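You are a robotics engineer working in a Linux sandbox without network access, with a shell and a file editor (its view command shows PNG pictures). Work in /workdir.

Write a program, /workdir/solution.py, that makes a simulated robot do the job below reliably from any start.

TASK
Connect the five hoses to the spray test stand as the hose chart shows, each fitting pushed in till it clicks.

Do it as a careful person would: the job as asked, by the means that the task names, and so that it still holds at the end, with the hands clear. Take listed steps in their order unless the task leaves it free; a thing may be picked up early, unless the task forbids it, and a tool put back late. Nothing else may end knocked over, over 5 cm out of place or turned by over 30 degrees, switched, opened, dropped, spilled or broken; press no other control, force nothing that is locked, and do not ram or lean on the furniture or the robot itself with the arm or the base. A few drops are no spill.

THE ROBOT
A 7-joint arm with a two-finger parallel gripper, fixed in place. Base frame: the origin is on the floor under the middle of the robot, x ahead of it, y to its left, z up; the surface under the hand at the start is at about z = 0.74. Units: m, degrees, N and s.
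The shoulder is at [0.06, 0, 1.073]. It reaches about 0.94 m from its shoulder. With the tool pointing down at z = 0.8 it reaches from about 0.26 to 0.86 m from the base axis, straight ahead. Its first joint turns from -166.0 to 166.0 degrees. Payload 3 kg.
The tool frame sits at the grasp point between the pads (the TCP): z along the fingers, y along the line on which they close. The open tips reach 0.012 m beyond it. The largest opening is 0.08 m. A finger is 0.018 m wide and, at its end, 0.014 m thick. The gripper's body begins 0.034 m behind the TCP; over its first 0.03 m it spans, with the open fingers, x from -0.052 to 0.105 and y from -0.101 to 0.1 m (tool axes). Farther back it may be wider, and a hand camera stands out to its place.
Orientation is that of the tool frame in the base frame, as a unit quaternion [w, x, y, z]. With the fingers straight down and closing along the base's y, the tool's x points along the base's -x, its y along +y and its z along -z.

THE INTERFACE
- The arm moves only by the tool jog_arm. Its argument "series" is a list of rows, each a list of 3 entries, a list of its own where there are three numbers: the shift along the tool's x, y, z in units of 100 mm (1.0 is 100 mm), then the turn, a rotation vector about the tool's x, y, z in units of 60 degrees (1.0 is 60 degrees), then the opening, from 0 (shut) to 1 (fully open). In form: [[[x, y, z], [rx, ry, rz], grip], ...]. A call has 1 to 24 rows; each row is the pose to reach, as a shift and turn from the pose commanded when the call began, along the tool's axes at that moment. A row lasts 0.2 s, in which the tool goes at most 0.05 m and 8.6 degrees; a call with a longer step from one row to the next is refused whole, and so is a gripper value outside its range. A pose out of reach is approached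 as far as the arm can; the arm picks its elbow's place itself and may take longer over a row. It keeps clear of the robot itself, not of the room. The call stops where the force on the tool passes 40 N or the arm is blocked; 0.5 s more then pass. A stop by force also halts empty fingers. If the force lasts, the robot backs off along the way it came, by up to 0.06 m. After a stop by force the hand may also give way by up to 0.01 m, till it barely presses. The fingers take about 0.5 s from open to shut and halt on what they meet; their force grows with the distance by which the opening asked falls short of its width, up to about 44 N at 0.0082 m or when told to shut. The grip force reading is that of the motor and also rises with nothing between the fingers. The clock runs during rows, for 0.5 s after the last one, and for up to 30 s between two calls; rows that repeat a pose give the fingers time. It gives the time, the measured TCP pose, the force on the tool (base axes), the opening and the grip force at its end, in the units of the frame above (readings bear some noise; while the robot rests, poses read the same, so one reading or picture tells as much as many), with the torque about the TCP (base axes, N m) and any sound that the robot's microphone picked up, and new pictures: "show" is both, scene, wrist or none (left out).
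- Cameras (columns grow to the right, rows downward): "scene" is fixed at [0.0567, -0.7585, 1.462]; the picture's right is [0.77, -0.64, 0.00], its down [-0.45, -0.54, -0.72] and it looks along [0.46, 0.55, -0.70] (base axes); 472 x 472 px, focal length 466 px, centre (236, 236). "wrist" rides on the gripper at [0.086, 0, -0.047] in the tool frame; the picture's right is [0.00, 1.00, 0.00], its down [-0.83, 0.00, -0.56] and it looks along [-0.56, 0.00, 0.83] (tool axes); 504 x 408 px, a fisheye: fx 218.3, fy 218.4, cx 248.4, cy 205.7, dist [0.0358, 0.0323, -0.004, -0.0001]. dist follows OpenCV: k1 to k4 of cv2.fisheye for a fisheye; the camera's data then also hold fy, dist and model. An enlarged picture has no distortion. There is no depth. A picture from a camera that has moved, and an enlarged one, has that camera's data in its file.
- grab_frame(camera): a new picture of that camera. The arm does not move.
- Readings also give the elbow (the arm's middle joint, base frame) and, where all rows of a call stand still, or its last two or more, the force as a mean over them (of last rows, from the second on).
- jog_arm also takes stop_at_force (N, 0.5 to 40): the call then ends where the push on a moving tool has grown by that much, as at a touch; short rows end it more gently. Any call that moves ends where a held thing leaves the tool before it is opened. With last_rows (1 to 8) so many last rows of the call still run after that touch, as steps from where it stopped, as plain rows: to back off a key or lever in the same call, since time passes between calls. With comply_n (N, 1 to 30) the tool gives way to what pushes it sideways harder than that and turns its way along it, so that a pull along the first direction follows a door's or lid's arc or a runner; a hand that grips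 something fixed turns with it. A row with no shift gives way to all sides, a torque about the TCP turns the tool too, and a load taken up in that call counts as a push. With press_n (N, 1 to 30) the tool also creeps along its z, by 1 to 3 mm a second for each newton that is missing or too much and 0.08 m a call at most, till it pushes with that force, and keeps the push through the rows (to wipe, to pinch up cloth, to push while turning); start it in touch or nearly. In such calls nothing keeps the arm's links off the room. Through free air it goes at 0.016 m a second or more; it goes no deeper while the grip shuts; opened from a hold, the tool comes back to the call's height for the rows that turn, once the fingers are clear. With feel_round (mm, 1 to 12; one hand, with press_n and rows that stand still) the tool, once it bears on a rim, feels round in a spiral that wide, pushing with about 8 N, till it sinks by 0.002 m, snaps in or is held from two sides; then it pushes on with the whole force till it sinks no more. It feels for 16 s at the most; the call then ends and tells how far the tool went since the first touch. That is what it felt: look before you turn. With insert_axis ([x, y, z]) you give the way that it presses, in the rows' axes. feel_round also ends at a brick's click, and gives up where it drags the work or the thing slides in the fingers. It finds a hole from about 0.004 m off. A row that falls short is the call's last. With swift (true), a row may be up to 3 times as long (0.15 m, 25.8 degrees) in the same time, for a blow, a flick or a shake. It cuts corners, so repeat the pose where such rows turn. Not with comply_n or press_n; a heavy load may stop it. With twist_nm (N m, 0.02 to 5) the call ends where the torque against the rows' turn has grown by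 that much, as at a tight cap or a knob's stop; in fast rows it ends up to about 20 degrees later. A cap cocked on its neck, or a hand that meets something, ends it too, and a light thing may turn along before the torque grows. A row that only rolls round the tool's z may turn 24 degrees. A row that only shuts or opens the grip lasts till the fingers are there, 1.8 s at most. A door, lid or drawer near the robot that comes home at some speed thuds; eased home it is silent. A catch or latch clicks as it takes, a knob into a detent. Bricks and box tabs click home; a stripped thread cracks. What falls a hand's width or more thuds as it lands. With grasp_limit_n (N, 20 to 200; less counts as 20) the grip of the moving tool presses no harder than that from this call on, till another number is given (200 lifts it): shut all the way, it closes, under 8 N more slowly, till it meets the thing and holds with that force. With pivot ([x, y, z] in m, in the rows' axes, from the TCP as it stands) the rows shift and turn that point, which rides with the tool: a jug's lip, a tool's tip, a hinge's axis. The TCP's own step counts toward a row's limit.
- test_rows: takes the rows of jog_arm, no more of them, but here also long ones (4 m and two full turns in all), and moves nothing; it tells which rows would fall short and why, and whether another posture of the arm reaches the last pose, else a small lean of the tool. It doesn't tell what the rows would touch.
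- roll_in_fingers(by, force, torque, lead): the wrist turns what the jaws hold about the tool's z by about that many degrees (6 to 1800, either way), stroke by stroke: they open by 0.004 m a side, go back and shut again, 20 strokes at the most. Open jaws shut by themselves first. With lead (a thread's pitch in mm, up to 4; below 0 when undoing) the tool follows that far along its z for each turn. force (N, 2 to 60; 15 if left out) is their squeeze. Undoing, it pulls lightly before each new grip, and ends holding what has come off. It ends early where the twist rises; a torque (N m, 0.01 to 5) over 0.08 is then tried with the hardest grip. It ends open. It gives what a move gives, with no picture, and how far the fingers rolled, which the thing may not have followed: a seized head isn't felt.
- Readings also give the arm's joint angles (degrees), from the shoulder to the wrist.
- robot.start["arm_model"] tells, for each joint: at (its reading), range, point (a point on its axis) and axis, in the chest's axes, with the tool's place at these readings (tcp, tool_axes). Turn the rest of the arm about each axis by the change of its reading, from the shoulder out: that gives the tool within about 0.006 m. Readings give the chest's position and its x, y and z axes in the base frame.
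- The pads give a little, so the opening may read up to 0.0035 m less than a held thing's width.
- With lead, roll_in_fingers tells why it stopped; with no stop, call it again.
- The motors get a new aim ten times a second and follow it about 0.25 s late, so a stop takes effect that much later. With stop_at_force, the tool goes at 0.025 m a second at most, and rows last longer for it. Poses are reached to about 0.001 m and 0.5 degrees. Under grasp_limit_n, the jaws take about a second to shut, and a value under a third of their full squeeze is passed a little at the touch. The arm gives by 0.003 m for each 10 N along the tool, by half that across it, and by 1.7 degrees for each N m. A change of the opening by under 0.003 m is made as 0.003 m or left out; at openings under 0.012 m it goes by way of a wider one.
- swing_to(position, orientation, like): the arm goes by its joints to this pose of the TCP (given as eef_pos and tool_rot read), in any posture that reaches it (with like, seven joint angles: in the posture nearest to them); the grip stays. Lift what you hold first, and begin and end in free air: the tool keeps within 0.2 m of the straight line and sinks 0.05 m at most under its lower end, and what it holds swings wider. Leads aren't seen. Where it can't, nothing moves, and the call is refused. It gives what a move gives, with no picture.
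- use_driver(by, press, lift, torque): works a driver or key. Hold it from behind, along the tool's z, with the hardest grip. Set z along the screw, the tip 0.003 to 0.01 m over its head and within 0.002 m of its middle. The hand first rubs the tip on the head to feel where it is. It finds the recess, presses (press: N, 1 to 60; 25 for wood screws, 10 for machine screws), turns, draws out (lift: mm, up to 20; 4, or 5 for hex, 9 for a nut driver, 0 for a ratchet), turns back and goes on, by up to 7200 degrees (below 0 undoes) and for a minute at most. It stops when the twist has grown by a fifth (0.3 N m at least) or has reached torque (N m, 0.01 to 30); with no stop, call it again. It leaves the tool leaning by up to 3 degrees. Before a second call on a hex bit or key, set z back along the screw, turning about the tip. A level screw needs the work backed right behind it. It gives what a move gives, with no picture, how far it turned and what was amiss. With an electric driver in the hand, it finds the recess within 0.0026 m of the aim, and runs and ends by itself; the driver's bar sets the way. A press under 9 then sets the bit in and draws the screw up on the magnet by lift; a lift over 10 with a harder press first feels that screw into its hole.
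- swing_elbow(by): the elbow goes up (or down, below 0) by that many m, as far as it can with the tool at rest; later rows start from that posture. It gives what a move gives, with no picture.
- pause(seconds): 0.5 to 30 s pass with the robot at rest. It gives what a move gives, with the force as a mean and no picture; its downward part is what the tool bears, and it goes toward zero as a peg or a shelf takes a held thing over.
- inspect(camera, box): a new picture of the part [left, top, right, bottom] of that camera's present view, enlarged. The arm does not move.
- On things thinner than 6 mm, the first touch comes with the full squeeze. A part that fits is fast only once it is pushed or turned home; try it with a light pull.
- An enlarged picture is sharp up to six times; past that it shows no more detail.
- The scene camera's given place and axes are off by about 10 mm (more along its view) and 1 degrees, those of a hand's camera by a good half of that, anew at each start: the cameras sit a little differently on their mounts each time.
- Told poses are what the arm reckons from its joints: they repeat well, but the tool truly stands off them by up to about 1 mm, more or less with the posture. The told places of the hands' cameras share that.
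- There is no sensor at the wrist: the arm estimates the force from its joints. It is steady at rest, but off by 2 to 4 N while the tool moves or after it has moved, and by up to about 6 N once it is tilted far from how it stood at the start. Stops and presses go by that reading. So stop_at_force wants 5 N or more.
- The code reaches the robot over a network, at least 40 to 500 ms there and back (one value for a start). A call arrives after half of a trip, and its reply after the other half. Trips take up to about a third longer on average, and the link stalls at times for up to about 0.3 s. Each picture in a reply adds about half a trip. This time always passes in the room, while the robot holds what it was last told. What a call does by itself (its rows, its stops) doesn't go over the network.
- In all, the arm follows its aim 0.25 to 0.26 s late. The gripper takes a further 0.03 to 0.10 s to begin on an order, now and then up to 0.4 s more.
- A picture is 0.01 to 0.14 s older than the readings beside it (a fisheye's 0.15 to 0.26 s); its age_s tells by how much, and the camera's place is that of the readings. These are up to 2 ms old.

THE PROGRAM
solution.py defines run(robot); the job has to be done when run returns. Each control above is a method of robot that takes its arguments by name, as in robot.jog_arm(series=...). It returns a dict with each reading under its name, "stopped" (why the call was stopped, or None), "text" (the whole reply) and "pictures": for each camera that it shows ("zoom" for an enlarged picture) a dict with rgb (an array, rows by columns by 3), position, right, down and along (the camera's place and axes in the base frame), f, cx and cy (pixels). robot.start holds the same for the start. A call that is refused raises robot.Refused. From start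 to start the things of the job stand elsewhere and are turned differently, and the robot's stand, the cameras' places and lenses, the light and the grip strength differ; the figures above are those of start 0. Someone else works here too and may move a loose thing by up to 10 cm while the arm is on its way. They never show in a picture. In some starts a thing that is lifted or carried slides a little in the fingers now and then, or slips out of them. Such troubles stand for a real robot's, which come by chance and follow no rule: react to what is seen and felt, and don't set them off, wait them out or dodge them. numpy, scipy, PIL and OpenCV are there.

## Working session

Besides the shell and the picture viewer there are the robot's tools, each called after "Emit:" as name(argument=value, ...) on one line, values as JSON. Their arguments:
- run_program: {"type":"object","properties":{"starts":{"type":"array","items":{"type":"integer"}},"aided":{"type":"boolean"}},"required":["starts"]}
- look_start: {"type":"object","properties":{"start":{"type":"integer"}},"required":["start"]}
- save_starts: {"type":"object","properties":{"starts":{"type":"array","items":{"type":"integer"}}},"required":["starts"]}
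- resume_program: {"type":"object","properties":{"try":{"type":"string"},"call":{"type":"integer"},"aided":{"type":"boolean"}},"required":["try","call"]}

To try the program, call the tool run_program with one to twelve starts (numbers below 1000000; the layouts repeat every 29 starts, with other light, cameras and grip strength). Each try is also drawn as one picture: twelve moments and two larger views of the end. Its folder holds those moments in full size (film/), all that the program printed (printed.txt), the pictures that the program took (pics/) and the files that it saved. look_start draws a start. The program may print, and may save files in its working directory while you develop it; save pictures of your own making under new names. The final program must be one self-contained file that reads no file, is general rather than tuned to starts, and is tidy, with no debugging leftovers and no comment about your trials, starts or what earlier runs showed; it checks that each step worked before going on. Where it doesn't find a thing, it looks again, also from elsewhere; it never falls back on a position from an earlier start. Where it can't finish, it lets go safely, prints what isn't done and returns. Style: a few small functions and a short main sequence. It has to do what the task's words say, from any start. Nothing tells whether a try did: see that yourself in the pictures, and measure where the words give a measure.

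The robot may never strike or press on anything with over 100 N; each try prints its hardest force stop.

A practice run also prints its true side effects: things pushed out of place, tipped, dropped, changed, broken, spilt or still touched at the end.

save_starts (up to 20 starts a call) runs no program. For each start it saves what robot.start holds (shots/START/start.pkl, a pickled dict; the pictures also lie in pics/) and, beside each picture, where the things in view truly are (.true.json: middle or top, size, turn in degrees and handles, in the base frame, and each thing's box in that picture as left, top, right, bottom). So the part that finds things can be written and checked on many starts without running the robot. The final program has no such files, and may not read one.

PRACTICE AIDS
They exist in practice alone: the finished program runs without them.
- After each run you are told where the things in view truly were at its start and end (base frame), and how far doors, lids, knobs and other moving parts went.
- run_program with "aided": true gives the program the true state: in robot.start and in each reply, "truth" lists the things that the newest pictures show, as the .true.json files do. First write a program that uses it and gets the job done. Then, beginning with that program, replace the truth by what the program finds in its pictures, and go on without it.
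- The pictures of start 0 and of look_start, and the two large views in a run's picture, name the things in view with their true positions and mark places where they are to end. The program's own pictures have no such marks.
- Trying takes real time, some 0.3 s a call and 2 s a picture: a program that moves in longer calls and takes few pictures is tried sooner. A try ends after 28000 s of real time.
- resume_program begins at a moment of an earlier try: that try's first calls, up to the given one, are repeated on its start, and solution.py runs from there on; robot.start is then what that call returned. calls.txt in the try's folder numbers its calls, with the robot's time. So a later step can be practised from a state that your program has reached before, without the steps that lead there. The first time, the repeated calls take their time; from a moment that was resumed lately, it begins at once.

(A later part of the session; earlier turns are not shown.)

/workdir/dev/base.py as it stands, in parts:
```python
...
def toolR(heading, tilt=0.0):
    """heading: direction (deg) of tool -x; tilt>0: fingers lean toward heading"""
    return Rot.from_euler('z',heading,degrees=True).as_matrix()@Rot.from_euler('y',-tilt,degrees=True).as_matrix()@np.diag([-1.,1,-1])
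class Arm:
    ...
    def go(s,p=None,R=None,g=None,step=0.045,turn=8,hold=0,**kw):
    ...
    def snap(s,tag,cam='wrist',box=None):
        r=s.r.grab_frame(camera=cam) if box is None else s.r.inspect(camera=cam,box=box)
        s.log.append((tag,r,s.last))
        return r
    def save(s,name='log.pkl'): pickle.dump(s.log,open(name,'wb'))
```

```bash
cd /workdir; ls -R runs/004_start0 | head -60; head -30 runs/004_start0/printed.txt; cat runs/004_start0/calls.txt | head -5; python3 -c "
import pickle,cv2,numpy as np
L=pickle.load(open('runs/004_start0/log.pkl','rb'))
ims=[list(r['pictures'].values())[0]['rgb'][...,::-1] for t,r,l in L]
print([i.shape for i in ims])
cv2.imwrite('tmp/a.png',np.hstack(ims[:3]))
cv2.imwrite('tmp/b.png',np.vstack([np.hstack(ims[3:9:2]),np.hstack(ims[4:9:2]),np.hstack([ims[10],ims[12],cv2.resize(ims[13],(504,504))])]))
print(L[3][1].get('truth'))
"
```

```text
runs/004_start0:
calls.txt
film
film.png
log.pkl
pics
printed.txt
solution.py

runs/004_start0/film:
00_0s.png
01_0s.png
02_5s.png
03_5s.png
04_5s.png
05_5s.png
06_9s.png
07_9s.png
08_9s.png
09_9s.png
10_9s.png
11_9s.png

runs/004_start0/pics:
000_scene.json
000_scene.png
000_wrist.json
000_wrist.png
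001_zoom.json
001_zoom.png
002_zoom.json
002_zoom.png
003_zoom.json
003_zoom.png
005_wrist.json
005_wrist.png
006_zoom.json
006_zoom.png
008_wrist.json
008_wrist.png
009_zoom.json
009_zoom.png
012_wrist.json
012_wrist.png
013_zoom.json
013_zoom.png
015_wrist.json
015_wrist.png
016_zoom.json
016_zoom.png
018_wrist.json
018_wrist.png
019_zoom.json
019_zoom.png
020_scene.json
020_scene.png
/workdir/runs/004_start0 ['.link', 'solution.py', 'printed.txt', 'pics']
2.95 times; it has an f, cx and cy of its own
{'position': array([ 0.0567, -0.7585,  1.462 ]), 'right': array([ 0.7686, -0.6397,  0.    ]), 'down': array([-0.4456, -0.5354, -0.7175]), 'along': array([ 0.459 ,  0.5514, -0.6966]), 'f': 1376.2, 'cx': 696.2, 'cy': 696.2, 'age_s': 0.12}
clock: 2.0
eef_pos: [0.4997, -0.0005, 0.8699]
tool_rot: [-0.001, 0.0, 1.0, 0.0]
force: [-1.7, -1.0, -0.1]
moment: [-0.19, -0.03, -0.06]
width: 0.08
grasp_force: 0.0
joint angles: [7.2, 4.1, -7.1, 149.0, 1.1, 27.0, -0.9]
elbow: [0.165, 0.0027, 1.3821]
joints allow a turn about the tool's z of: [120.0, -210.0]
chest position: [0.0001, -0.0001, 1.0731]
chest axes: [[1.0, 0.0, 0.0], [0.0, 1.0, 0.0], [0.0, 0.0, 1.0]] 0.9024407863616943
0.5969321727752686
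0.5328755378723145
clock: 3.6
eef_pos: [0.5004, -0.1203, 0.8706]
tool_rot: [-0.001, 0.0, 1.0, 0.001]
force: [1.6, -0.2, -0.7]
moment: [-0.11, 0.26, 0.04]
width: 0.08
grasp_force: 0.1
joint angles: [-1.8, 6.3, -13.1, 145.9, 3.1, 28.1, -17.6]
elbow: [0.1741, -0.022, 1.3781]
joints allow a turn about the tool's z of: [140.0, -190.0]
chest position: [0.0002, -0.0001, 1.0731]
chest axes: [[1.0, -0.0001, -0.0001], [0.0001, 1.0, 0.0], [0.0001, 0.0, 1.0]] 0.8733479976654053
0.6011853218078613
1 0.1 s inspect
2 0.1 s inspect
3 0.2 s inspect
4 2.0 s jog_arm
5 2.1 s grab_frame
[(472, 472, 3), (472, 472, 3), (472, 472, 3), (408, 504, 3), (504, 504, 3), (408, 504, 3), (504, 504, 3), (408, 504, 3), (504, 504, 3), (408, 504, 3), (504, 504, 3), (408, 504, 3), (504, 504, 3), (472, 472, 3)]
[{'name': 'green hose', 'centre': [0.536, -0.166, 0.744], 'corners': [[0.546, -0.056, 0.748], [0.525, -0.275, 0.748], [0.525, -0.275, 0.748], [0.546, -0.056, 0.748]], 'top_z': 0.748}, {'name': 'green hose fitting', 'centre': [0.548, -0.036, 0.748], 'size': [0.015, 0.015, 0.045], 'yaw': -130.0, 'tilt': 90, 'foot_top_z': [0.74, 0.755]}, {'name': 'green hose fitting', 'centre': [0.523, -0.296, 0.748], 'size': [0.015, 0.015, 0.045], 'yaw': -170.0, 'tilt': 90, 'foot_top_z': [0.74, 0.755]}, {'name': 'blue hose', 'centre': [0.481, -0.276, 0.743], 'corners': [[0.5, -0.087, 0.748], [0.461, -0.465, 0.748], [0.461, -0.465, 0.748], [0.5, -0.087, 0.748]], 'top_z': 0.748}, {'name': 'blue hose fitting', 'centre': [0.504, -0.067, 0.748], 'size': [0.015, 0.015, 0.045], 'yaw': -179.0, 'tilt': 90, 'foot_top_z': [0.74, 0.755]}, {'name': 'blue hose fitting', 'centre': [0.459, -0.485, 0.748], 'size': [0.015, 0.015, 0.045], 'yaw': -177.0, 'tilt': 90, 'foot_top_z': [0.74, 0.755]}, {'name': 'red hose', 'centre': [0.506, -0.309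, 0.743], 'corners': [[0.524, -0.16, 0.748], [0.495, -0.459, 0.748], [0.495, -0.459, 0.748], [0.524, -0.16, 0.748]], 'top_z': 0.748}, {'name': 'red hose fitting', 'centre': [0.527, -0.14, 0.748], 'size': [0.015, 0.015, 0.045], 'yaw': -9.0, 'tilt': 90, 'foot_top_z': [0.739, 0.757]}, {'name': 'red hose fitting', 'centre': [0.494, -0.479, 0.748], 'size': [0.015, 0.015, 0.045], 'yaw': -176.0, 'tilt': 90, 'foot_top_z': [0.74, 0.755]}, {'name': 'yellow hose', 'centre': [0.38, -0.226, 0.745], 'corners': [[0.41, -0.015, 0.748], [0.314, -0.426, 0.749], [0.314, -0.426, 0.749], [0.41, -0.015, 0.748]], 'top_z': 0.749}, {'name': 'yellow hose fitting', 'centre': [0.414, 0.005, 0.748], 'size': [0.015, 0.015, 0.045], 'yaw': 176.0, 'tilt': 90, 'foot_top_z': [0.74, 0.755]}, {'name': 'yellow hose fitting', 'centre': [0.304, -0.444, 0.748], 'size': [0.015, 0.015, 0.045], 'yaw': -118.0, 'tilt': 87, 'foot_top_z': [0.739, 0.757]}, {'name': 'yellow hose', 'centre': [0.328, -0.301, 0.743], 'corners': [[0.286, -0.09, 0.748], [0.286, -0.09, 0.748], [0.357, -0.512, 0.748], [0.357, -0.512, 0.748]], 'top_z': 0.748}, {'name': 'yellow hose fitting', 'centre': [0.283, -0.07, 0.748], 'size': [0.015, 0.015, 0.045], 'yaw': -163.0, 'tilt': 90, 'foot_top_z': [0.74, 0.755]}, {'name': 'yellow hose fitting', 'centre': [0.357, -0.532, 0.748], 'size': [0.015, 0.015, 0.045], 'yaw': -161.0, 'tilt': 90, 'foot_top_z': [0.74, 0.755]}]
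```

View /workdir/tmp/a.png

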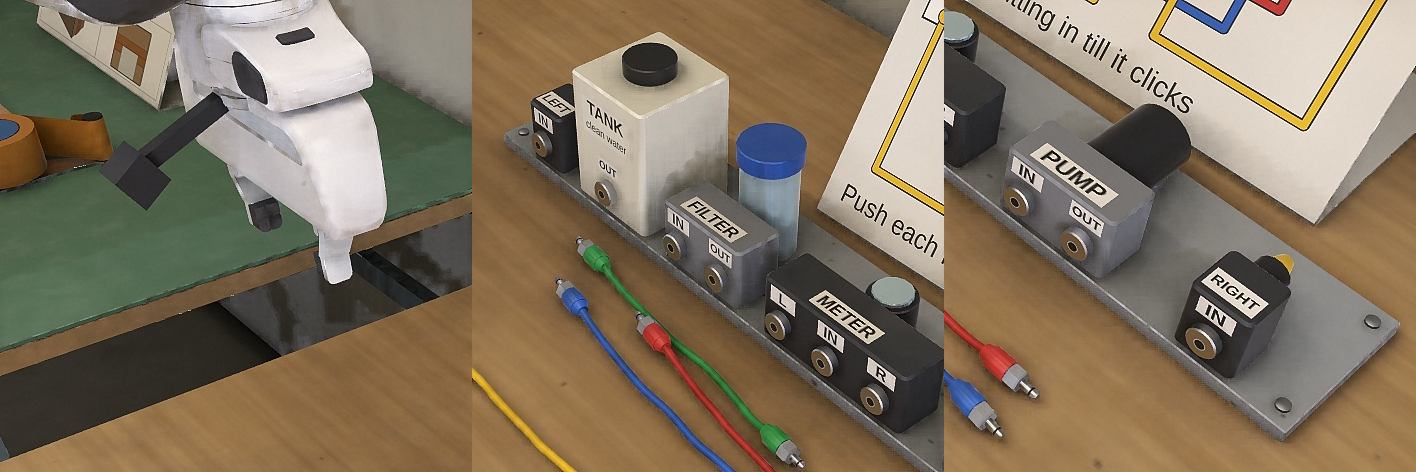

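View /workdir/tmp/b.png

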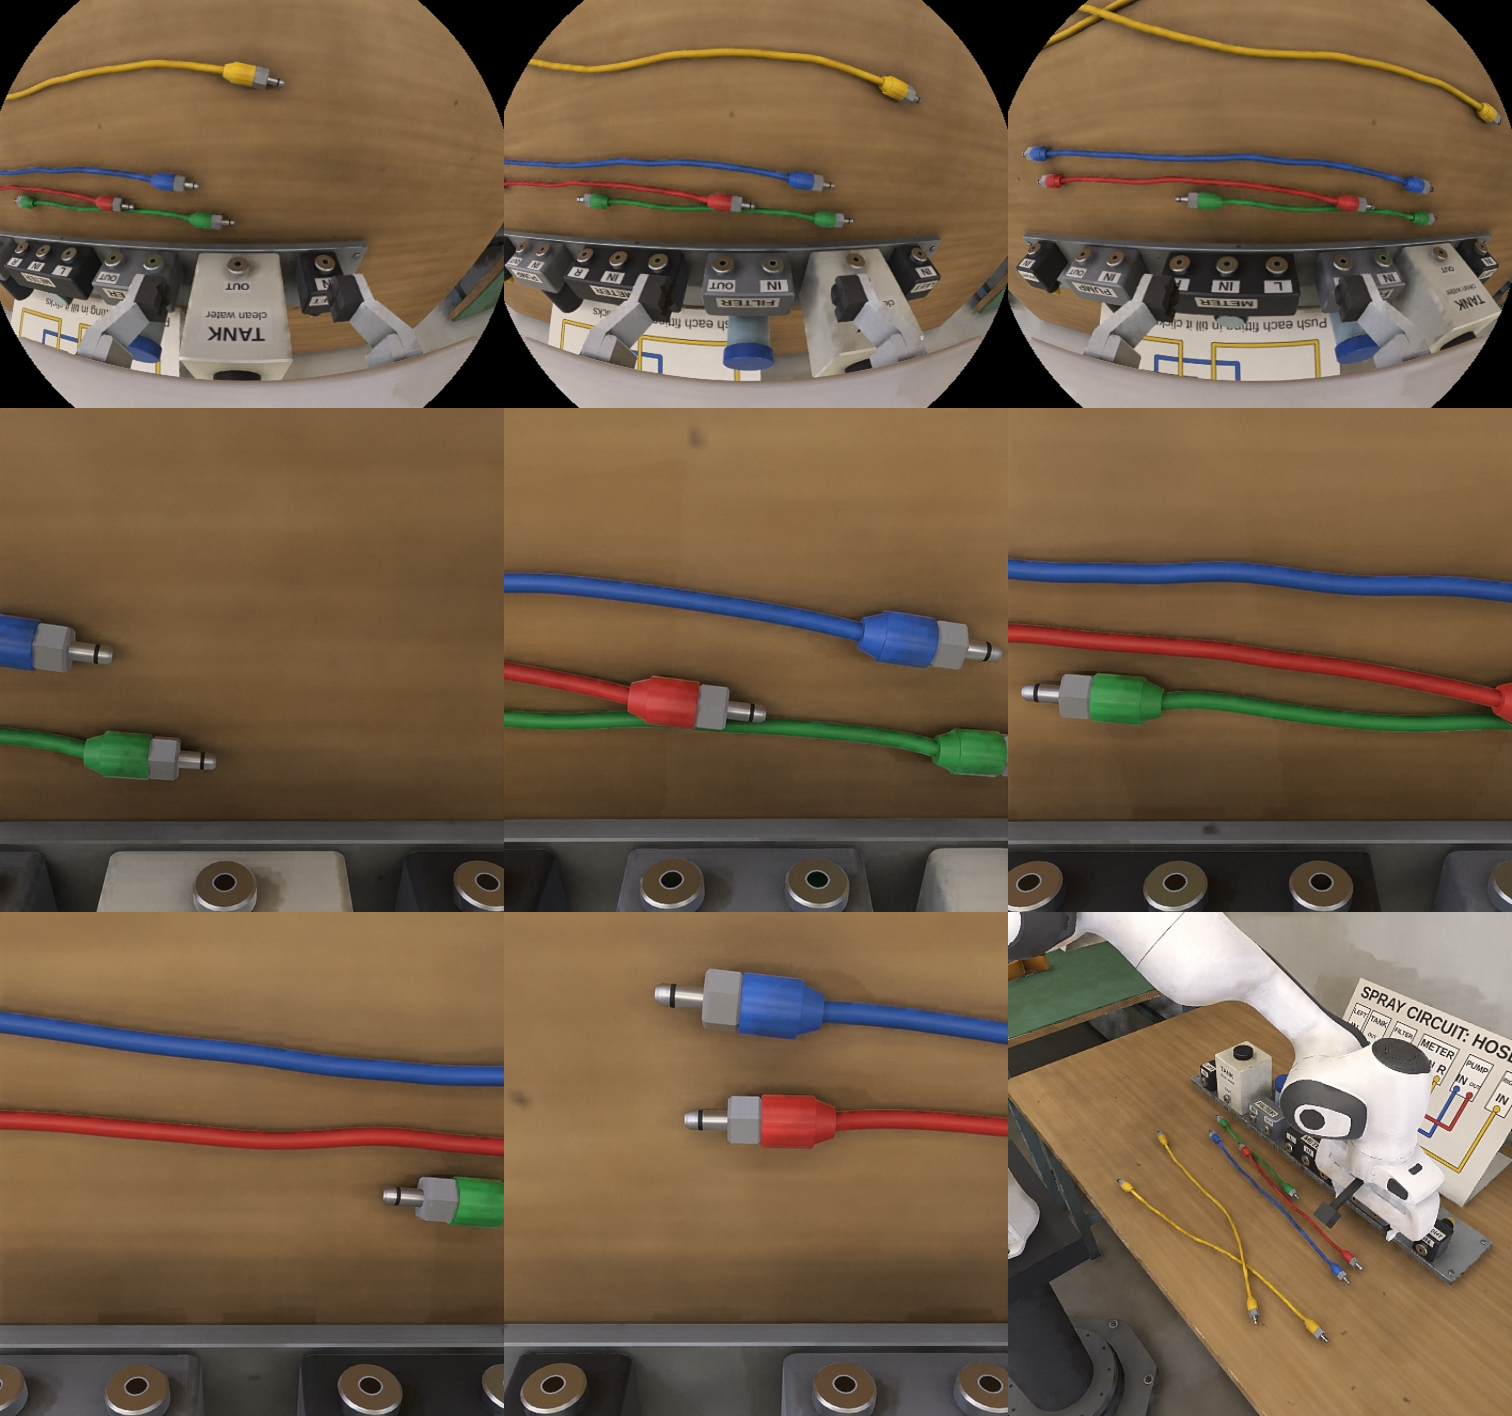

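```bash
cd /workdir; cat > dev/e2.py <<'EOF'
def proj(c,P):
    d=np.array(P)-c['position']; return np.array([c['cx']+c['f']*(d@c['right'])/(d@c['along']),c['cy']+c['f']*(d@c['down'])/(d@c['along'])])
def run(robot):
    a=Arm(robot)
    sc=robot.start['pictures']['scene']
    # hand seen along its y
    P=np.array([0.36,-0.40,1.0])
    v=P+[0,0,0.05]-sc['position']; v/=np.linalg.norm(v)
    for name,hd in (('side',-40),('back',-130),('front',50)):
        a.go(P,toolR(hd),g=0.3,hold=3)
        u=proj(sc,P+[0,0,0.06])
        a.snap(name,'scene',[int(u[0]-90),int(u[1]-90),int(u[0]+90),int(u[1]+90)])
    x=np.cross(v,[0,0,1]); x/=np.linalg.norm(x); x=-x
    y=v; z=np.cross(x,y)
    if z[2]>0: y=-y; z=-z
    R=np.array([x,y,z]).T
    print(R)
    a.go(P,toolR(-40))
    r=a.go(P,R,hold=3); print(r['text'])
    u=proj(sc,P-0.05*z)
    a.snap('y','scene',[int(u[0]-90),int(u[1]-90),int(u[0]+90),int(u[1]+90)])
    a.snap('y','scene',[int(u[0]-50),int(u[1]-40),int(u[0]+50),int(u[1]+60)])
    a.go([0.48,-0.3,0.92],toolR(0,20),g=1)
    for y in (-0.48,-0.40,-0.32,-0.24,-0.16,-0.08,0.0,0.08):
        r=a.go([0.53,y,0.84],toolR(0,20),hold=1)
        a.snap('w'); a.snap('z','wrist',[148,110,348,310])
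    a.save()
EOF
cat dev/base.py dev/e2.py > solution.py
```

```text
(no output)
```

Emit:
run_program(starts=[0])

```text
start 0: the program ran to its end; ended at 34 s after 36 calls; force stops 0; side effects: none; picture: runs/005_start0/film.png
truly, at the start (base frame, m): green hose middle [0.536, -0.166, 0.744]; green hose fitting middle [0.548, -0.036, 0.748], turned -130.0 degrees; green hose fitting middle [0.523, -0.296, 0.748], turned -170.0 degrees; blue hose middle [0.481, -0.276, 0.743]; blue hose fitting middle [0.504, -0.067, 0.748], turned -179.0 degrees; blue hose fitting middle [0.459, -0.485, 0.748], turned -177.0 degrees; red hose middle [0.506, -0.309, 0.743]; red hose fitting middle [0.527, -0.14, 0.748], turned -9.0 degrees; red hose fitting middle [0.494, -0.479, 0.748], turned -176.0 degrees; yellow hose middle [0.38, -0.226, 0.745]; yellow hose fitting middle [0.414, 0.005, 0.748], turned 176.0 degrees; yellow hose fitting middle [0.304, -0.444, 0.748], turned -118.0 degrees; yellow hose middle [0.328, -0.301, 0.743]; yellow hose fitting middle [0.283, -0.07, 0.748], turned -163.0 degrees; yellow hose fitting middle [0.357, -0.532, 0.748], turned -161.0 degrees
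truly, at the end (base frame, m): green hose middle [0.536, -0.166, 0.744]; green hose fitting middle [0.548, -0.036, 0.748], turned -130.0 degrees; green hose fitting middle [0.523, -0.296, 0.748], turned -170.0 degrees; blue hose middle [0.481, -0.276, 0.743]; blue hose fitting middle [0.504, -0.067, 0.748], turned -179.0 degrees; blue hose fitting middle [0.459, -0.485, 0.748], turned -177.0 degrees; red hose middle [0.506, -0.309, 0.743]; red hose fitting middle [0.527, -0.14, 0.748], turned -9.0 degrees; red hose fitting middle [0.494, -0.479, 0.748], turned -176.0 degrees; yellow hose middle [0.38, -0.226, 0.745]; yellow hose fitting middle [0.414, 0.005, 0.748], turned 176.0 degrees; yellow hose fitting middle [0.304, -0.444, 0.748], turned -118.0 degrees; yellow hose middle [0.328, -0.301, 0.743]; yellow hose fitting middle [0.283, -0.07, 0.748], turned -163.0 degrees; yellow hose fitting middle [0.357, -0.532, 0.748], turned -161.0 degrees
[[-0.7634  0.4855 -0.426 ]
 [ 0.6459  0.5739 -0.5035]
 [-0.     -0.6595 -0.7517]]
clock: 19.4
eef_pos: [0.3604, -0.4, 1.0003]
tool_rot: [-0.122, 0.322, 0.879, -0.33]
force: [1.4, -0.8, -0.2]
mean force: [1.29, -0.77, -0.32]
moment: [-0.05, 0.08, -0.27]
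width: 0.0239
grasp_force: 0.1
joint angles: [-17.5, -1.0, -23.9, 134.3, -51.1, 58.5, 31.4]
elbow: [0.116, -0.0529, 1.39]
joints allow a turn about the tool's z of: [80.0, -240.0]
chest position: [0.0001, -0.0001, 1.0731]
chest axes: [[1.0, 0.0, 0.0], [0.0, 1.0, 0.0], [0.0, 0.0, 1.0]]
```

```bash
cd /workdir; python3 -c "
import pickle,cv2,numpy as np
L=pickle.load(open('runs/005_start0/log.pkl','rb'))
ims=[list(r['pictures'].values())[0]['rgb'][...,::-1] for t,r,l in L]
cv2.imwrite('tmp/a.png',np.vstack([np.hstack(ims[:3]),np.hstack([ims[3],ims[4],ims[4]*0])]))
z=ims[6::2]
cv2.imwrite('tmp/b.png',np.vstack([np.hstack(z[:4]),np.hstack(z[4:])]))
for t,r,l in L[3:5]: print({k:v for k,v in r['pictures']['zoom'].items() if k!='rgb'})
"
```

```text
{'position': array([ 0.0567, -0.7585,  1.462 ]), 'right': array([ 0.7686, -0.6397,  0.    ]), 'down': array([-0.4456, -0.5354, -0.7175]), 'along': array([ 0.459 ,  0.5514, -0.6966]), 'f': 1223.3, 'cx': 230.8, 'cy': 322.5, 'age_s': 0.109}
{'position': array([ 0.0567, -0.7585,  1.462 ]), 'right': array([ 0.7686, -0.6397,  0.    ]), 'down': array([-0.4456, -0.5354, -0.7175]), 'along': array([ 0.459 ,  0.5514, -0.6966]), 'f': 2202.0, 'cx': 226.6, 'cy': 344.6, 'age_s': 0.066}
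```

View /workdir/tmp/a.png

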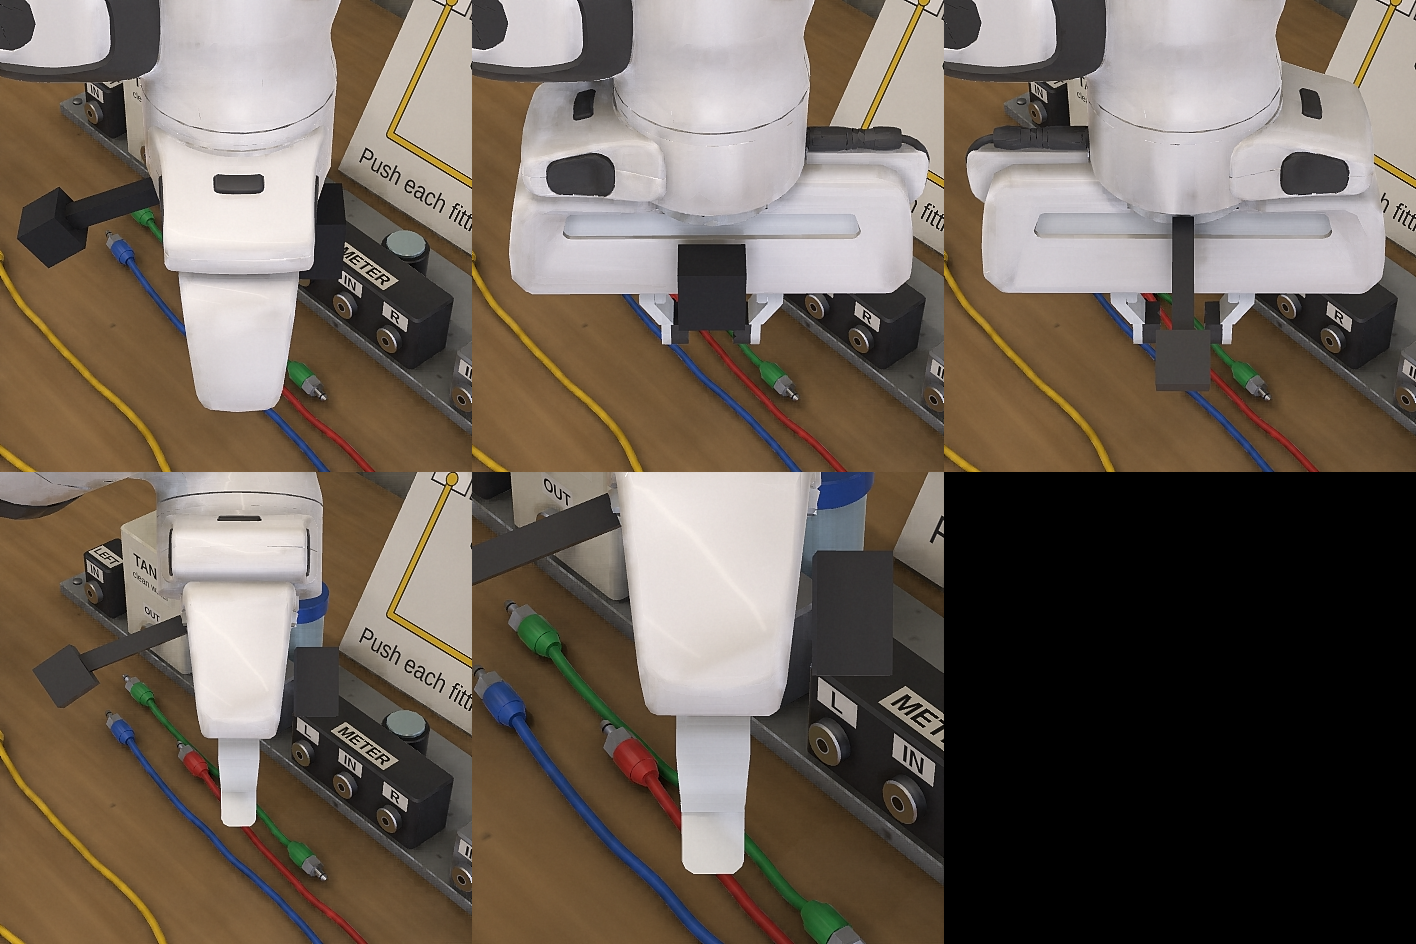

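View /workdir/tmp/b.png

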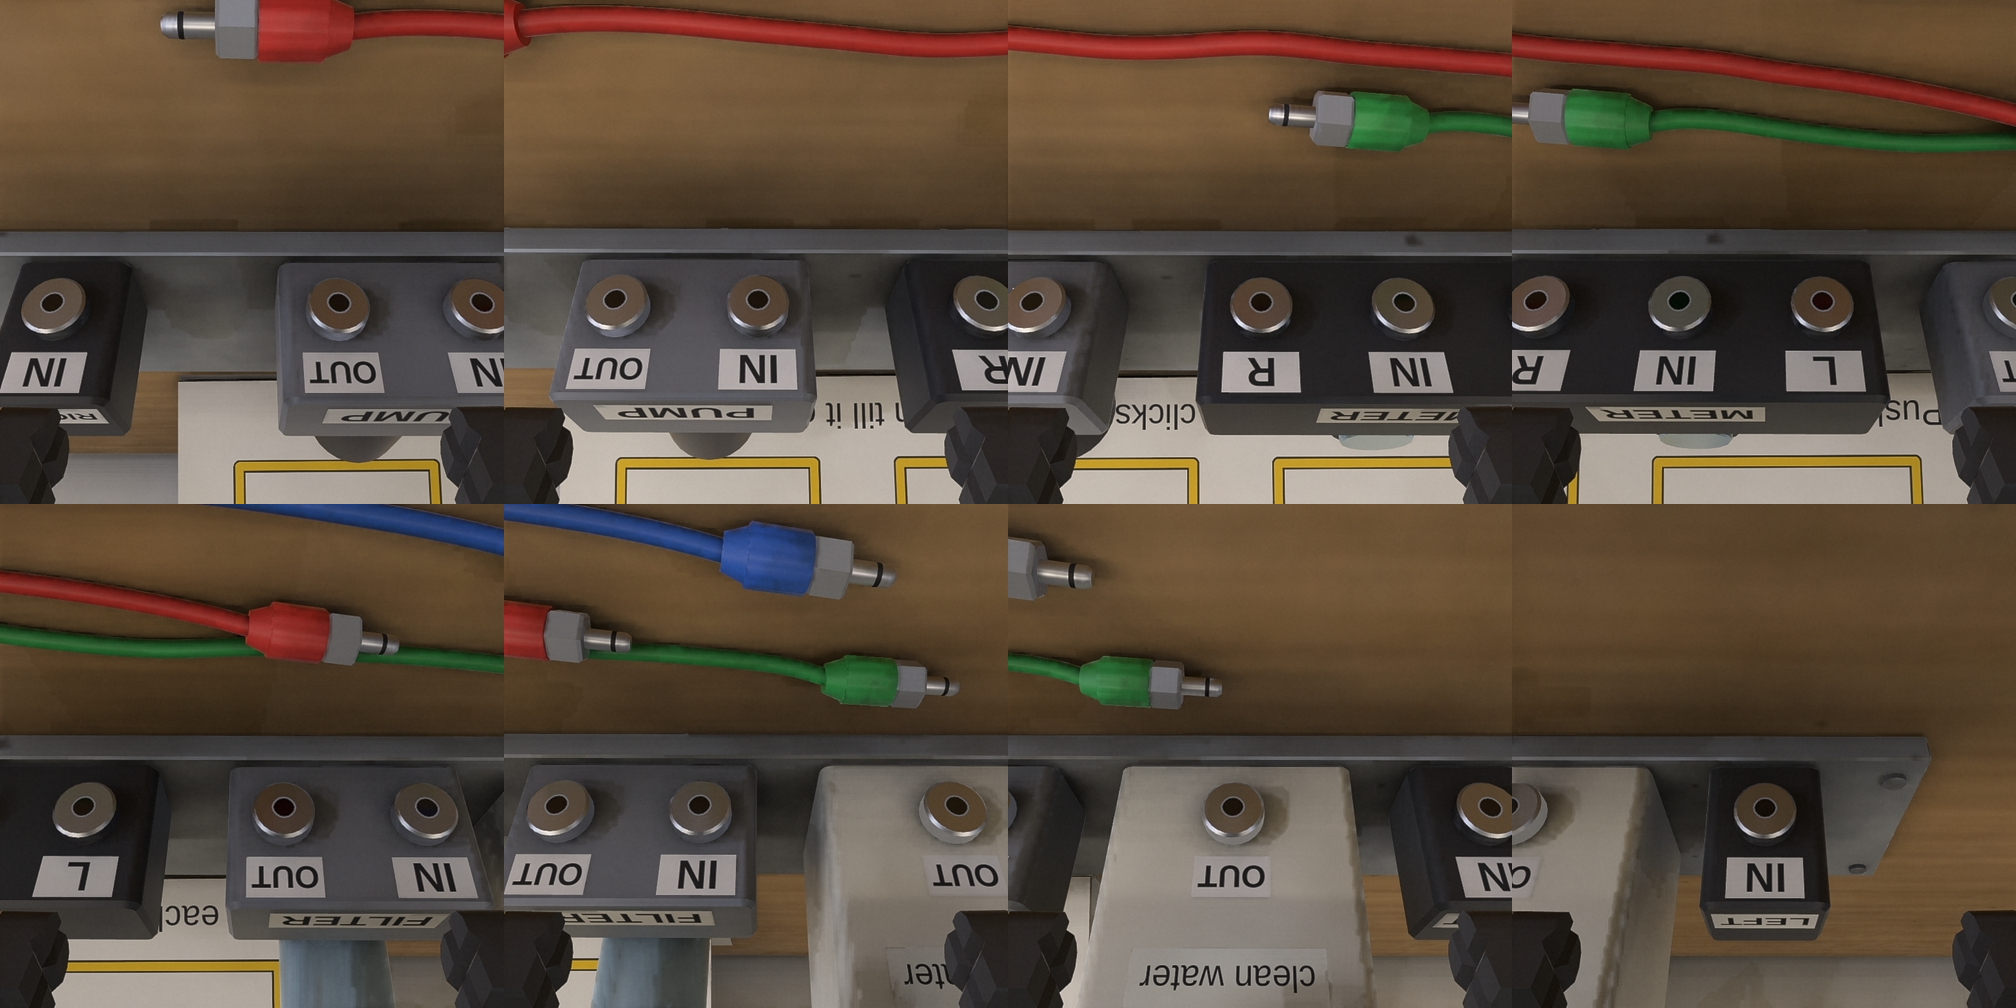

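```bash
cd /workdir; cat > dev/e3.py <<'EOF'
CAM=np.array([0.086,0,-0.047]); AL=np.array([-0.5625,0,0.8268])
def run(robot):
    a=Arm(robot)
    for tgt in ([0.61,-0.07,0.77],[0.61,-0.24,0.77],[0.61,-0.42,0.77]):
      for hd,tilt,dist in ((0,0,0.25),(35,5,0.26),(-35,5,0.26),(0,25,0.26),(0,-15,0.26),(0,12,0.19)):
        R=toolR(hd,tilt)
        p=np.array(tgt)-dist*(R@AL)-R@CAM
        r=a.go(p,R,hold=2)
        print(p,r['eef_pos'],r['tool_rot'])
        a.snap('z','wrist',[148,106,348,306])
    a.go([0.45,-0.1,0.9],toolR(0))
    for g in (1,0.5,0.19,0.0):
        a.go(g=g,hold=4)
        a.snap('f','wrist',[128,170,368,408])
    a.save()
EOF
cat dev/base.py dev/e3.py > solution.py
```

```text
(no output)
```

Emit:
run_program(starts=[0])

```text
start 0: the program ran to its end; ended at 51 s after 45 calls; force stops 0; side effects: none; picture: runs/006_start0/film.png
truly, at the start (base frame, m): green hose middle [0.536, -0.166, 0.744]; green hose fitting middle [0.548, -0.036, 0.748], turned -130.0 degrees; green hose fitting middle [0.523, -0.296, 0.748], turned -170.0 degrees; blue hose middle [0.481, -0.276, 0.743]; blue hose fitting middle [0.504, -0.067, 0.748], turned -179.0 degrees; blue hose fitting middle [0.459, -0.485, 0.748], turned -177.0 degrees; red hose middle [0.506, -0.309, 0.743]; red hose fitting middle [0.527, -0.14, 0.748], turned -9.0 degrees; red hose fitting middle [0.494, -0.479, 0.748], turned -176.0 degrees; yellow hose middle [0.38, -0.226, 0.745]; yellow hose fitting middle [0.414, 0.005, 0.748], turned 176.0 degrees; yellow hose fitting middle [0.304, -0.444, 0.748], turned -118.0 degrees; yellow hose middle [0.328, -0.301, 0.743]; yellow hose fitting middle [0.283, -0.07, 0.748], turned -163.0 degrees; yellow hose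 fitting middle [0.357, -0.532, 0.748], turned -161.0 degrees
truly, at the end (base frame, m): green hose middle [0.536, -0.166, 0.744]; green hose fitting middle [0.548, -0.036, 0.748], turned -130.0 degrees; green hose fitting middle [0.523, -0.296, 0.748], turned -170.0 degrees; blue hose middle [0.481, -0.276, 0.743]; blue hose fitting middle [0.504, -0.067, 0.748], turned -179.0 degrees; blue hose fitting middle [0.459, -0.485, 0.748], turned -177.0 degrees; red hose middle [0.506, -0.309, 0.743]; red hose fitting middle [0.527, -0.14, 0.748], turned -9.0 degrees; red hose fitting middle [0.494, -0.479, 0.748], turned -176.0 degrees; yellow hose middle [0.38, -0.226, 0.745]; yellow hose fitting middle [0.414, 0.005, 0.748], turned 176.0 degrees; yellow hose fitting middle [0.304, -0.444, 0.748], turned -118.0 degrees; yellow hose middle [0.328, -0.301, 0.743]; yellow hose fitting middle [0.283, -0.07, 0.748], turned -163.0 degrees; yellow hose fitting middle [0.357, -0.532, 0.748], turned -161.0 degrees; hose chart middle [0.834, -0.316, 0.873], turned -88.0 degrees
[ 0.5554 -0.07    0.9297] [0.5552, -0.0702, 0.9299] [-0.001, 0.0, 1.0, 0.0]
[ 0.5488 -0.1128  0.9321] [0.5491, -0.1125, 0.9323] [0.041, -0.3, 0.953, 0.013]
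[ 0.5488 -0.0272  0.9321] [0.5488, -0.0272, 0.9326] [0.044, 0.3, 0.953, -0.013]
[ 0.4844 -0.07    0.8968] [0.4843, -0.0701, 0.8968] [0.217, 0.0, 0.976, -0.002]
[ 0.5953 -0.07    0.9478] [0.5954, -0.0698, 0.9481] [-0.131, 0.001, 0.991, -0.001]
[ 0.5667 -0.07    0.8733] [0.5664, -0.0697, 0.874] [0.102, -0.001, 0.995, -0.001]
[ 0.5554 -0.24    0.9297] [0.5552, -0.2399, 0.9295] [0.0, -0.001, 1.0, 0.0]
[ 0.5488 -0.2828  0.9321] [0.5495, -0.2827, 0.9329] [0.042, -0.3, 0.953, 0.012]
[ 0.5488 -0.1972  0.9321] [0.549, -0.1971, 0.9327] [0.044, 0.299, 0.953, -0.013]
[ 0.4844 -0.24    0.8968] [0.4851, -0.2395, 0.8978] [0.217, 0.002, 0.976, -0.001]
[ 0.5953 -0.24    0.9478] [0.5949, -0.2394, 0.9483] [-0.132, 0.002, 0.991, -0.002]
[ 0.5667 -0.24    0.8733] [0.5668, -0.2393, 0.8741] [0.104, -0.001, 0.995, -0.001]
[ 0.5554 -0.42    0.9297] [0.5557, -0.4202, 0.9297] [0.002, 0.002, 1.0, 0.001]
[ 0.5488 -0.4628  0.9321] [0.5523, -0.4394, 0.931] [0.022, -0.153, 0.988, 0.005]
[ 0.5488 -0.3772  0.9321] [0.578, -0.3581, 0.9293] [0.023, 0.441, 0.897, -0.033]
[ 0.4844 -0.42    0.8968] [0.5017, -0.379, 0.8979] [0.196, 0.145, 0.969, -0.044]
[ 0.5953 -0.42    0.9478] [0.5857, -0.4048, 0.9336] [-0.074, 0.152, 0.986, -0.002]
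[ 0.5667 -0.42    0.8733] [0.5663, -0.4011, 0.8557] [0.162, 0.148, 0.975, -0.036]
```

```bash
cd /workdir; python3 -c "
import pickle,cv2,numpy as np,glob
L=pickle.load(open(sorted(glob.glob('runs/*_start0/log.pkl'))[-1],'rb'))
ims=[list(r['pictures'].values())[0]['rgb'][...,::-1] for t,r,l in L]
print([i.shape for i in ims])
ims=[cv2.resize(i,(336,336),interpolation=cv2.INTER_AREA) for i in ims]
ims+=[ims[0]*0]*2
cv2.imwrite('tmp/b.png',np.vstack([np.hstack(ims[k*6:k*6+6]) for k in range(4)]))
"
```

```text
[(504, 504, 3), (504, 504, 3), (504, 504, 3), (504, 504, 3), (504, 504, 3), (504, 504, 3), (504, 504, 3), (504, 504, 3), (504, 504, 3), (504, 504, 3), (504, 504, 3), (504, 504, 3), (504, 504, 3), (504, 504, 3), (504, 504, 3), (504, 504, 3), (504, 504, 3), (504, 504, 3), (504, 504, 3), (504, 504, 3), (504, 504, 3), (504, 504, 3)]
```

View /workdir/tmp/b.png

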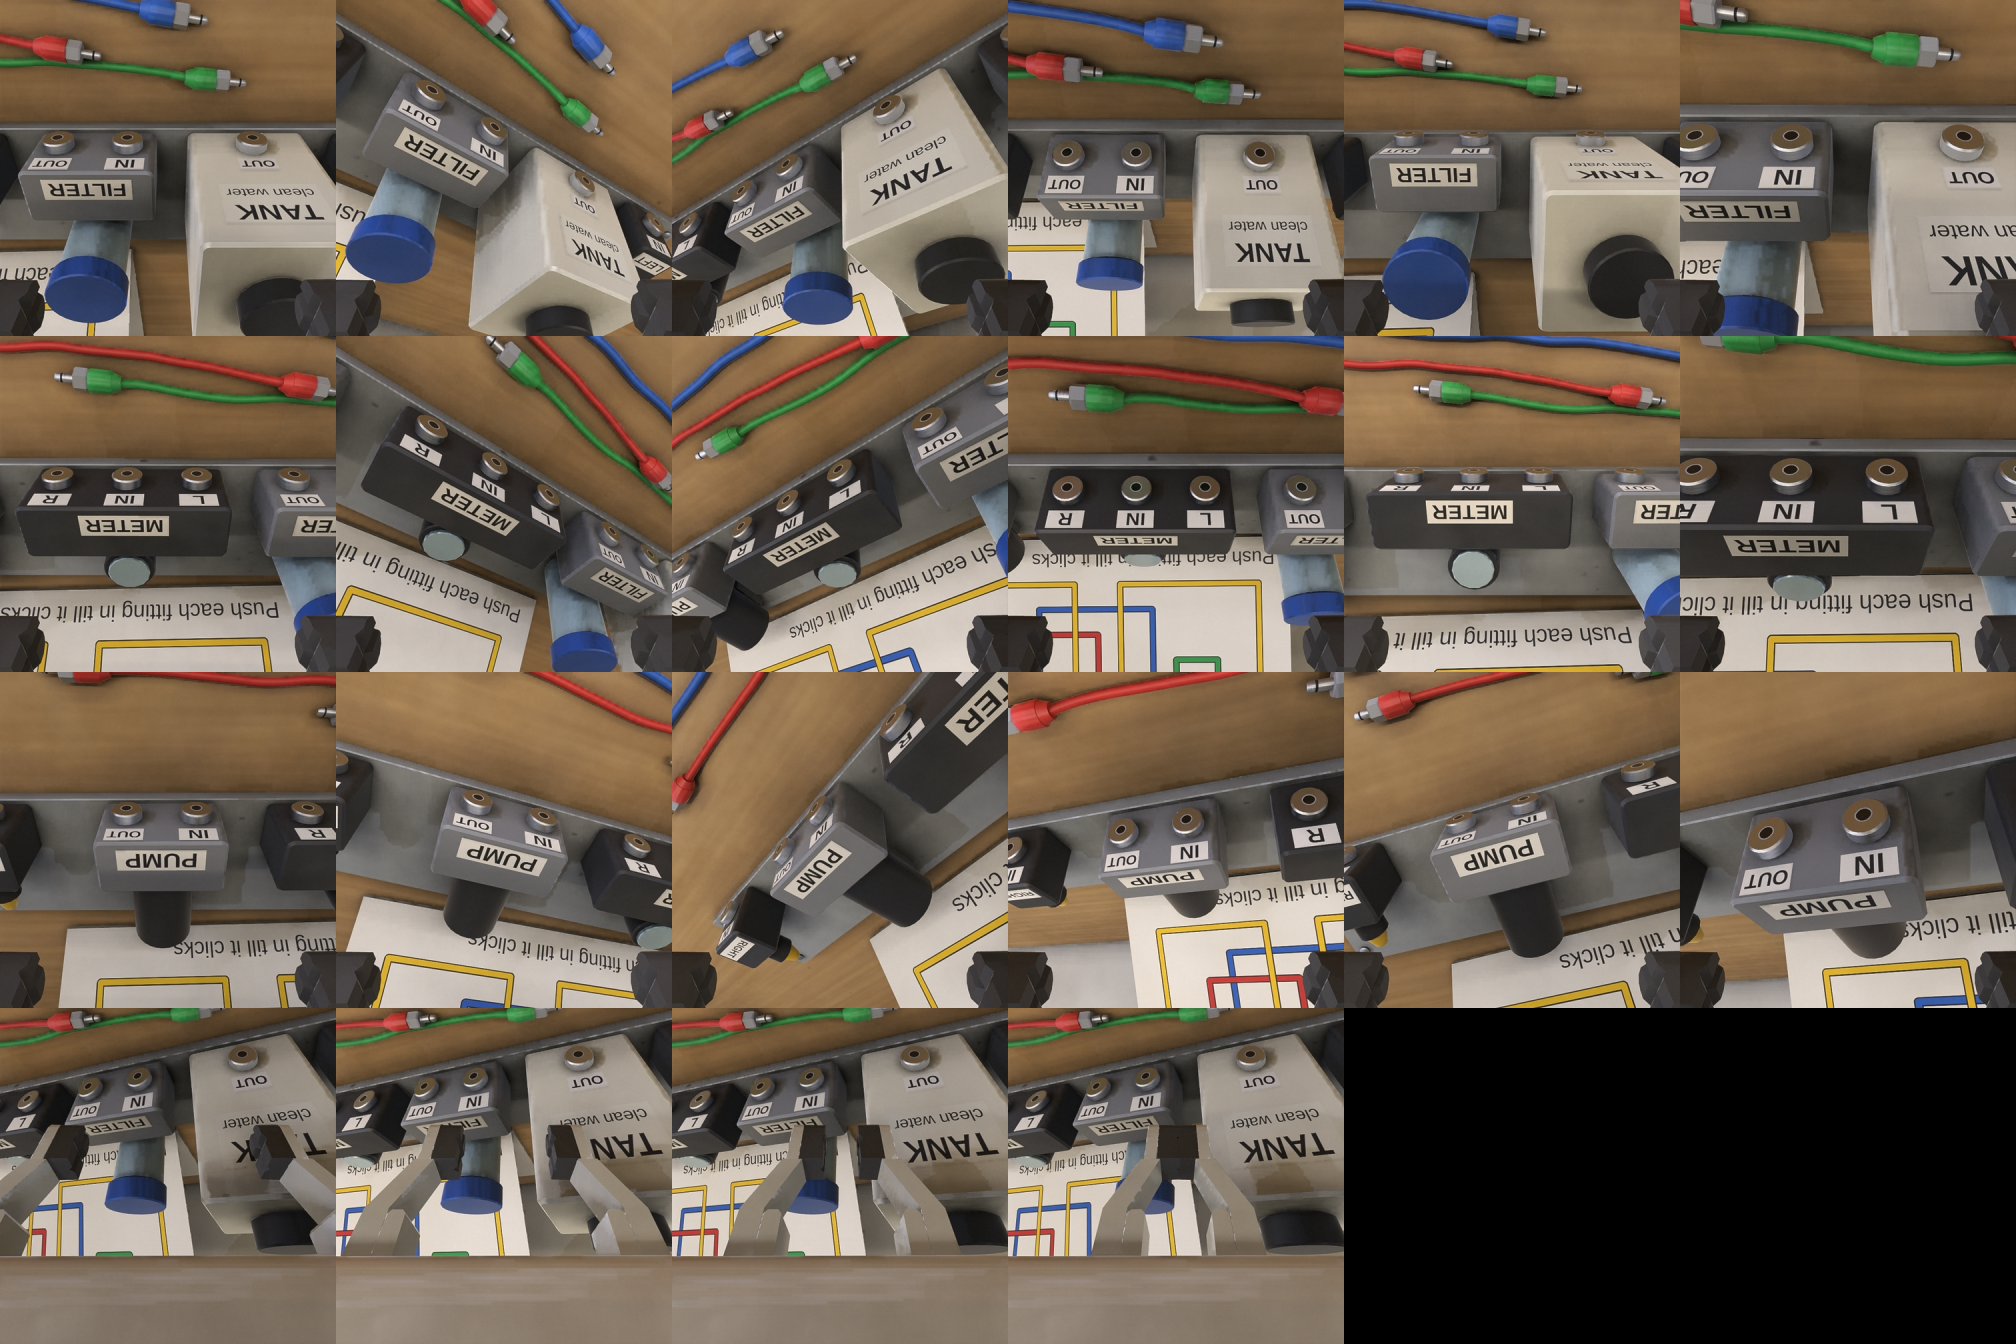

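```bash
cd /workdir; python3 -c "
import pickle,cv2,numpy as np,glob
L=pickle.load(open('runs/006_start0/log.pkl','rb'))
for i in (12,13,14): print(L[i][2]['text']); print(L[i][2].keys(), L[i][2]['stopped']); print()
print(L[13][1].keys(), L[13][1]['text'])
"; cat runs/006_start0/calls.txt | awk 'NR>24 && NR<32'
```

```text
clock: 31.4
eef_pos: [0.5557, -0.4202, 0.9297]
tool_rot: [0.002, 0.002, 1.0, 0.001]
force: [-0.9, 0.5, -0.9]
mean force: [-0.37, 0.6, -0.07]
moment: [-0.18, -0.14, -0.06]
width: 0.08
grasp_force: 0.0
joint angles: [-163.8, -57.1, 107.1, 99.5, 58.6, 70.6, -72.6]
elbow: [0.35, 0.002, 1.224]
joints allow a turn about the tool's z of: [190.0, -130.0]
chest position: [0.0001, -0.0001, 1.0731]
chest axes: [[1.0, 0.0, 0.0], [0.0, 1.0, 0.0], [0.0, 0.0, 1.0]]
dict_keys(['stopped', 'text', 'clock', 'eef_pos', 'tool_rot', 'force', 'mean force', 'moment', 'width', 'grasp_force', 'joint angles', 'elbow', "joints allow a turn about the tool's z of", 'chest position', 'chest axes', 'pictures']) None

clock: 32.7
eef_pos: [0.5523, -0.4394, 0.931]
tool_rot: [0.022, -0.153, 0.988, 0.005]
force: [1.0, -1.0, -0.2]
moment: [-0.09, 0.19, 0.0]
width: 0.08
grasp_force: 0.0
joint angles: [-163.7, -78.7, 90.5, 96.4, 81.4, 88.9, -97.5]
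elbow: [0.3808, 0.0081, 1.1339]
out of reach, approached as far as the arm can: row 3 (row 3: joint 1 at its end (1 is at the shoulder); short by 0.006 m and 4.0 degrees)
joints allow a turn about the tool's z of: [210.0, -110.0]
chest position: [0.0002, -0.0001, 1.0731]
chest axes: [[1.0, 0.0001, -0.0001], [-0.0001, 1.0, 0.0], [0.0001, 0.0, 1.0]]
dict_keys(['stopped', 'text', 'clock', 'eef_pos', 'tool_rot', 'force', 'moment', 'width', 'grasp_force', 'joint angles', 'elbow', 'out of reach, approached as far as the arm can', "joints allow a turn about the tool's z of", 'chest position', 'chest axes', 'pictures']) None

clock: 35.6
eef_pos: [0.578, -0.3581, 0.9293]
tool_rot: [0.023, 0.441, 0.897, -0.033]
force: [1.9, -0.8, -0.6]
mean force: [1.35, -0.74, -0.48]
moment: [0.08, 0.22, -0.06]
width: 0.08
grasp_force: 0.0
joint angles: [-148.9, -82.4, 88.0, 105.5, 81.6, 85.4, -22.1]
elbow: [0.37, 0.091, 1.118]
joints allow a turn about the tool's z of: [140.0, -190.0]
chest position: [0.0001, -0.0001, 1.0731]
chest axes: [[1.0, 0.0, 0.0], [0.0, 1.0, 0.0], [0.0, 0.0, 1.0]]
dict_keys(['stopped', 'text', 'clock', 'eef_pos', 'tool_rot', 'force', 'mean force', 'moment', 'width', 'grasp_force', 'joint angles', 'elbow', "joints allow a turn about the tool's z of", 'chest position', 'chest axes', 'pictures']) None

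dict_keys(['stopped', 'text', '2.21 times; it has an f, cx and cy of its own', 'pictures']) 2.21 times; it has an f, cx and cy of its own
25 31.4 s jog_arm
26 31.5 s inspect
27 32.7 s jog_arm
28 32.8 s inspect
29 35.6 s jog_arm
30 35.6 s inspect
31 37.8 s jog_arm
```

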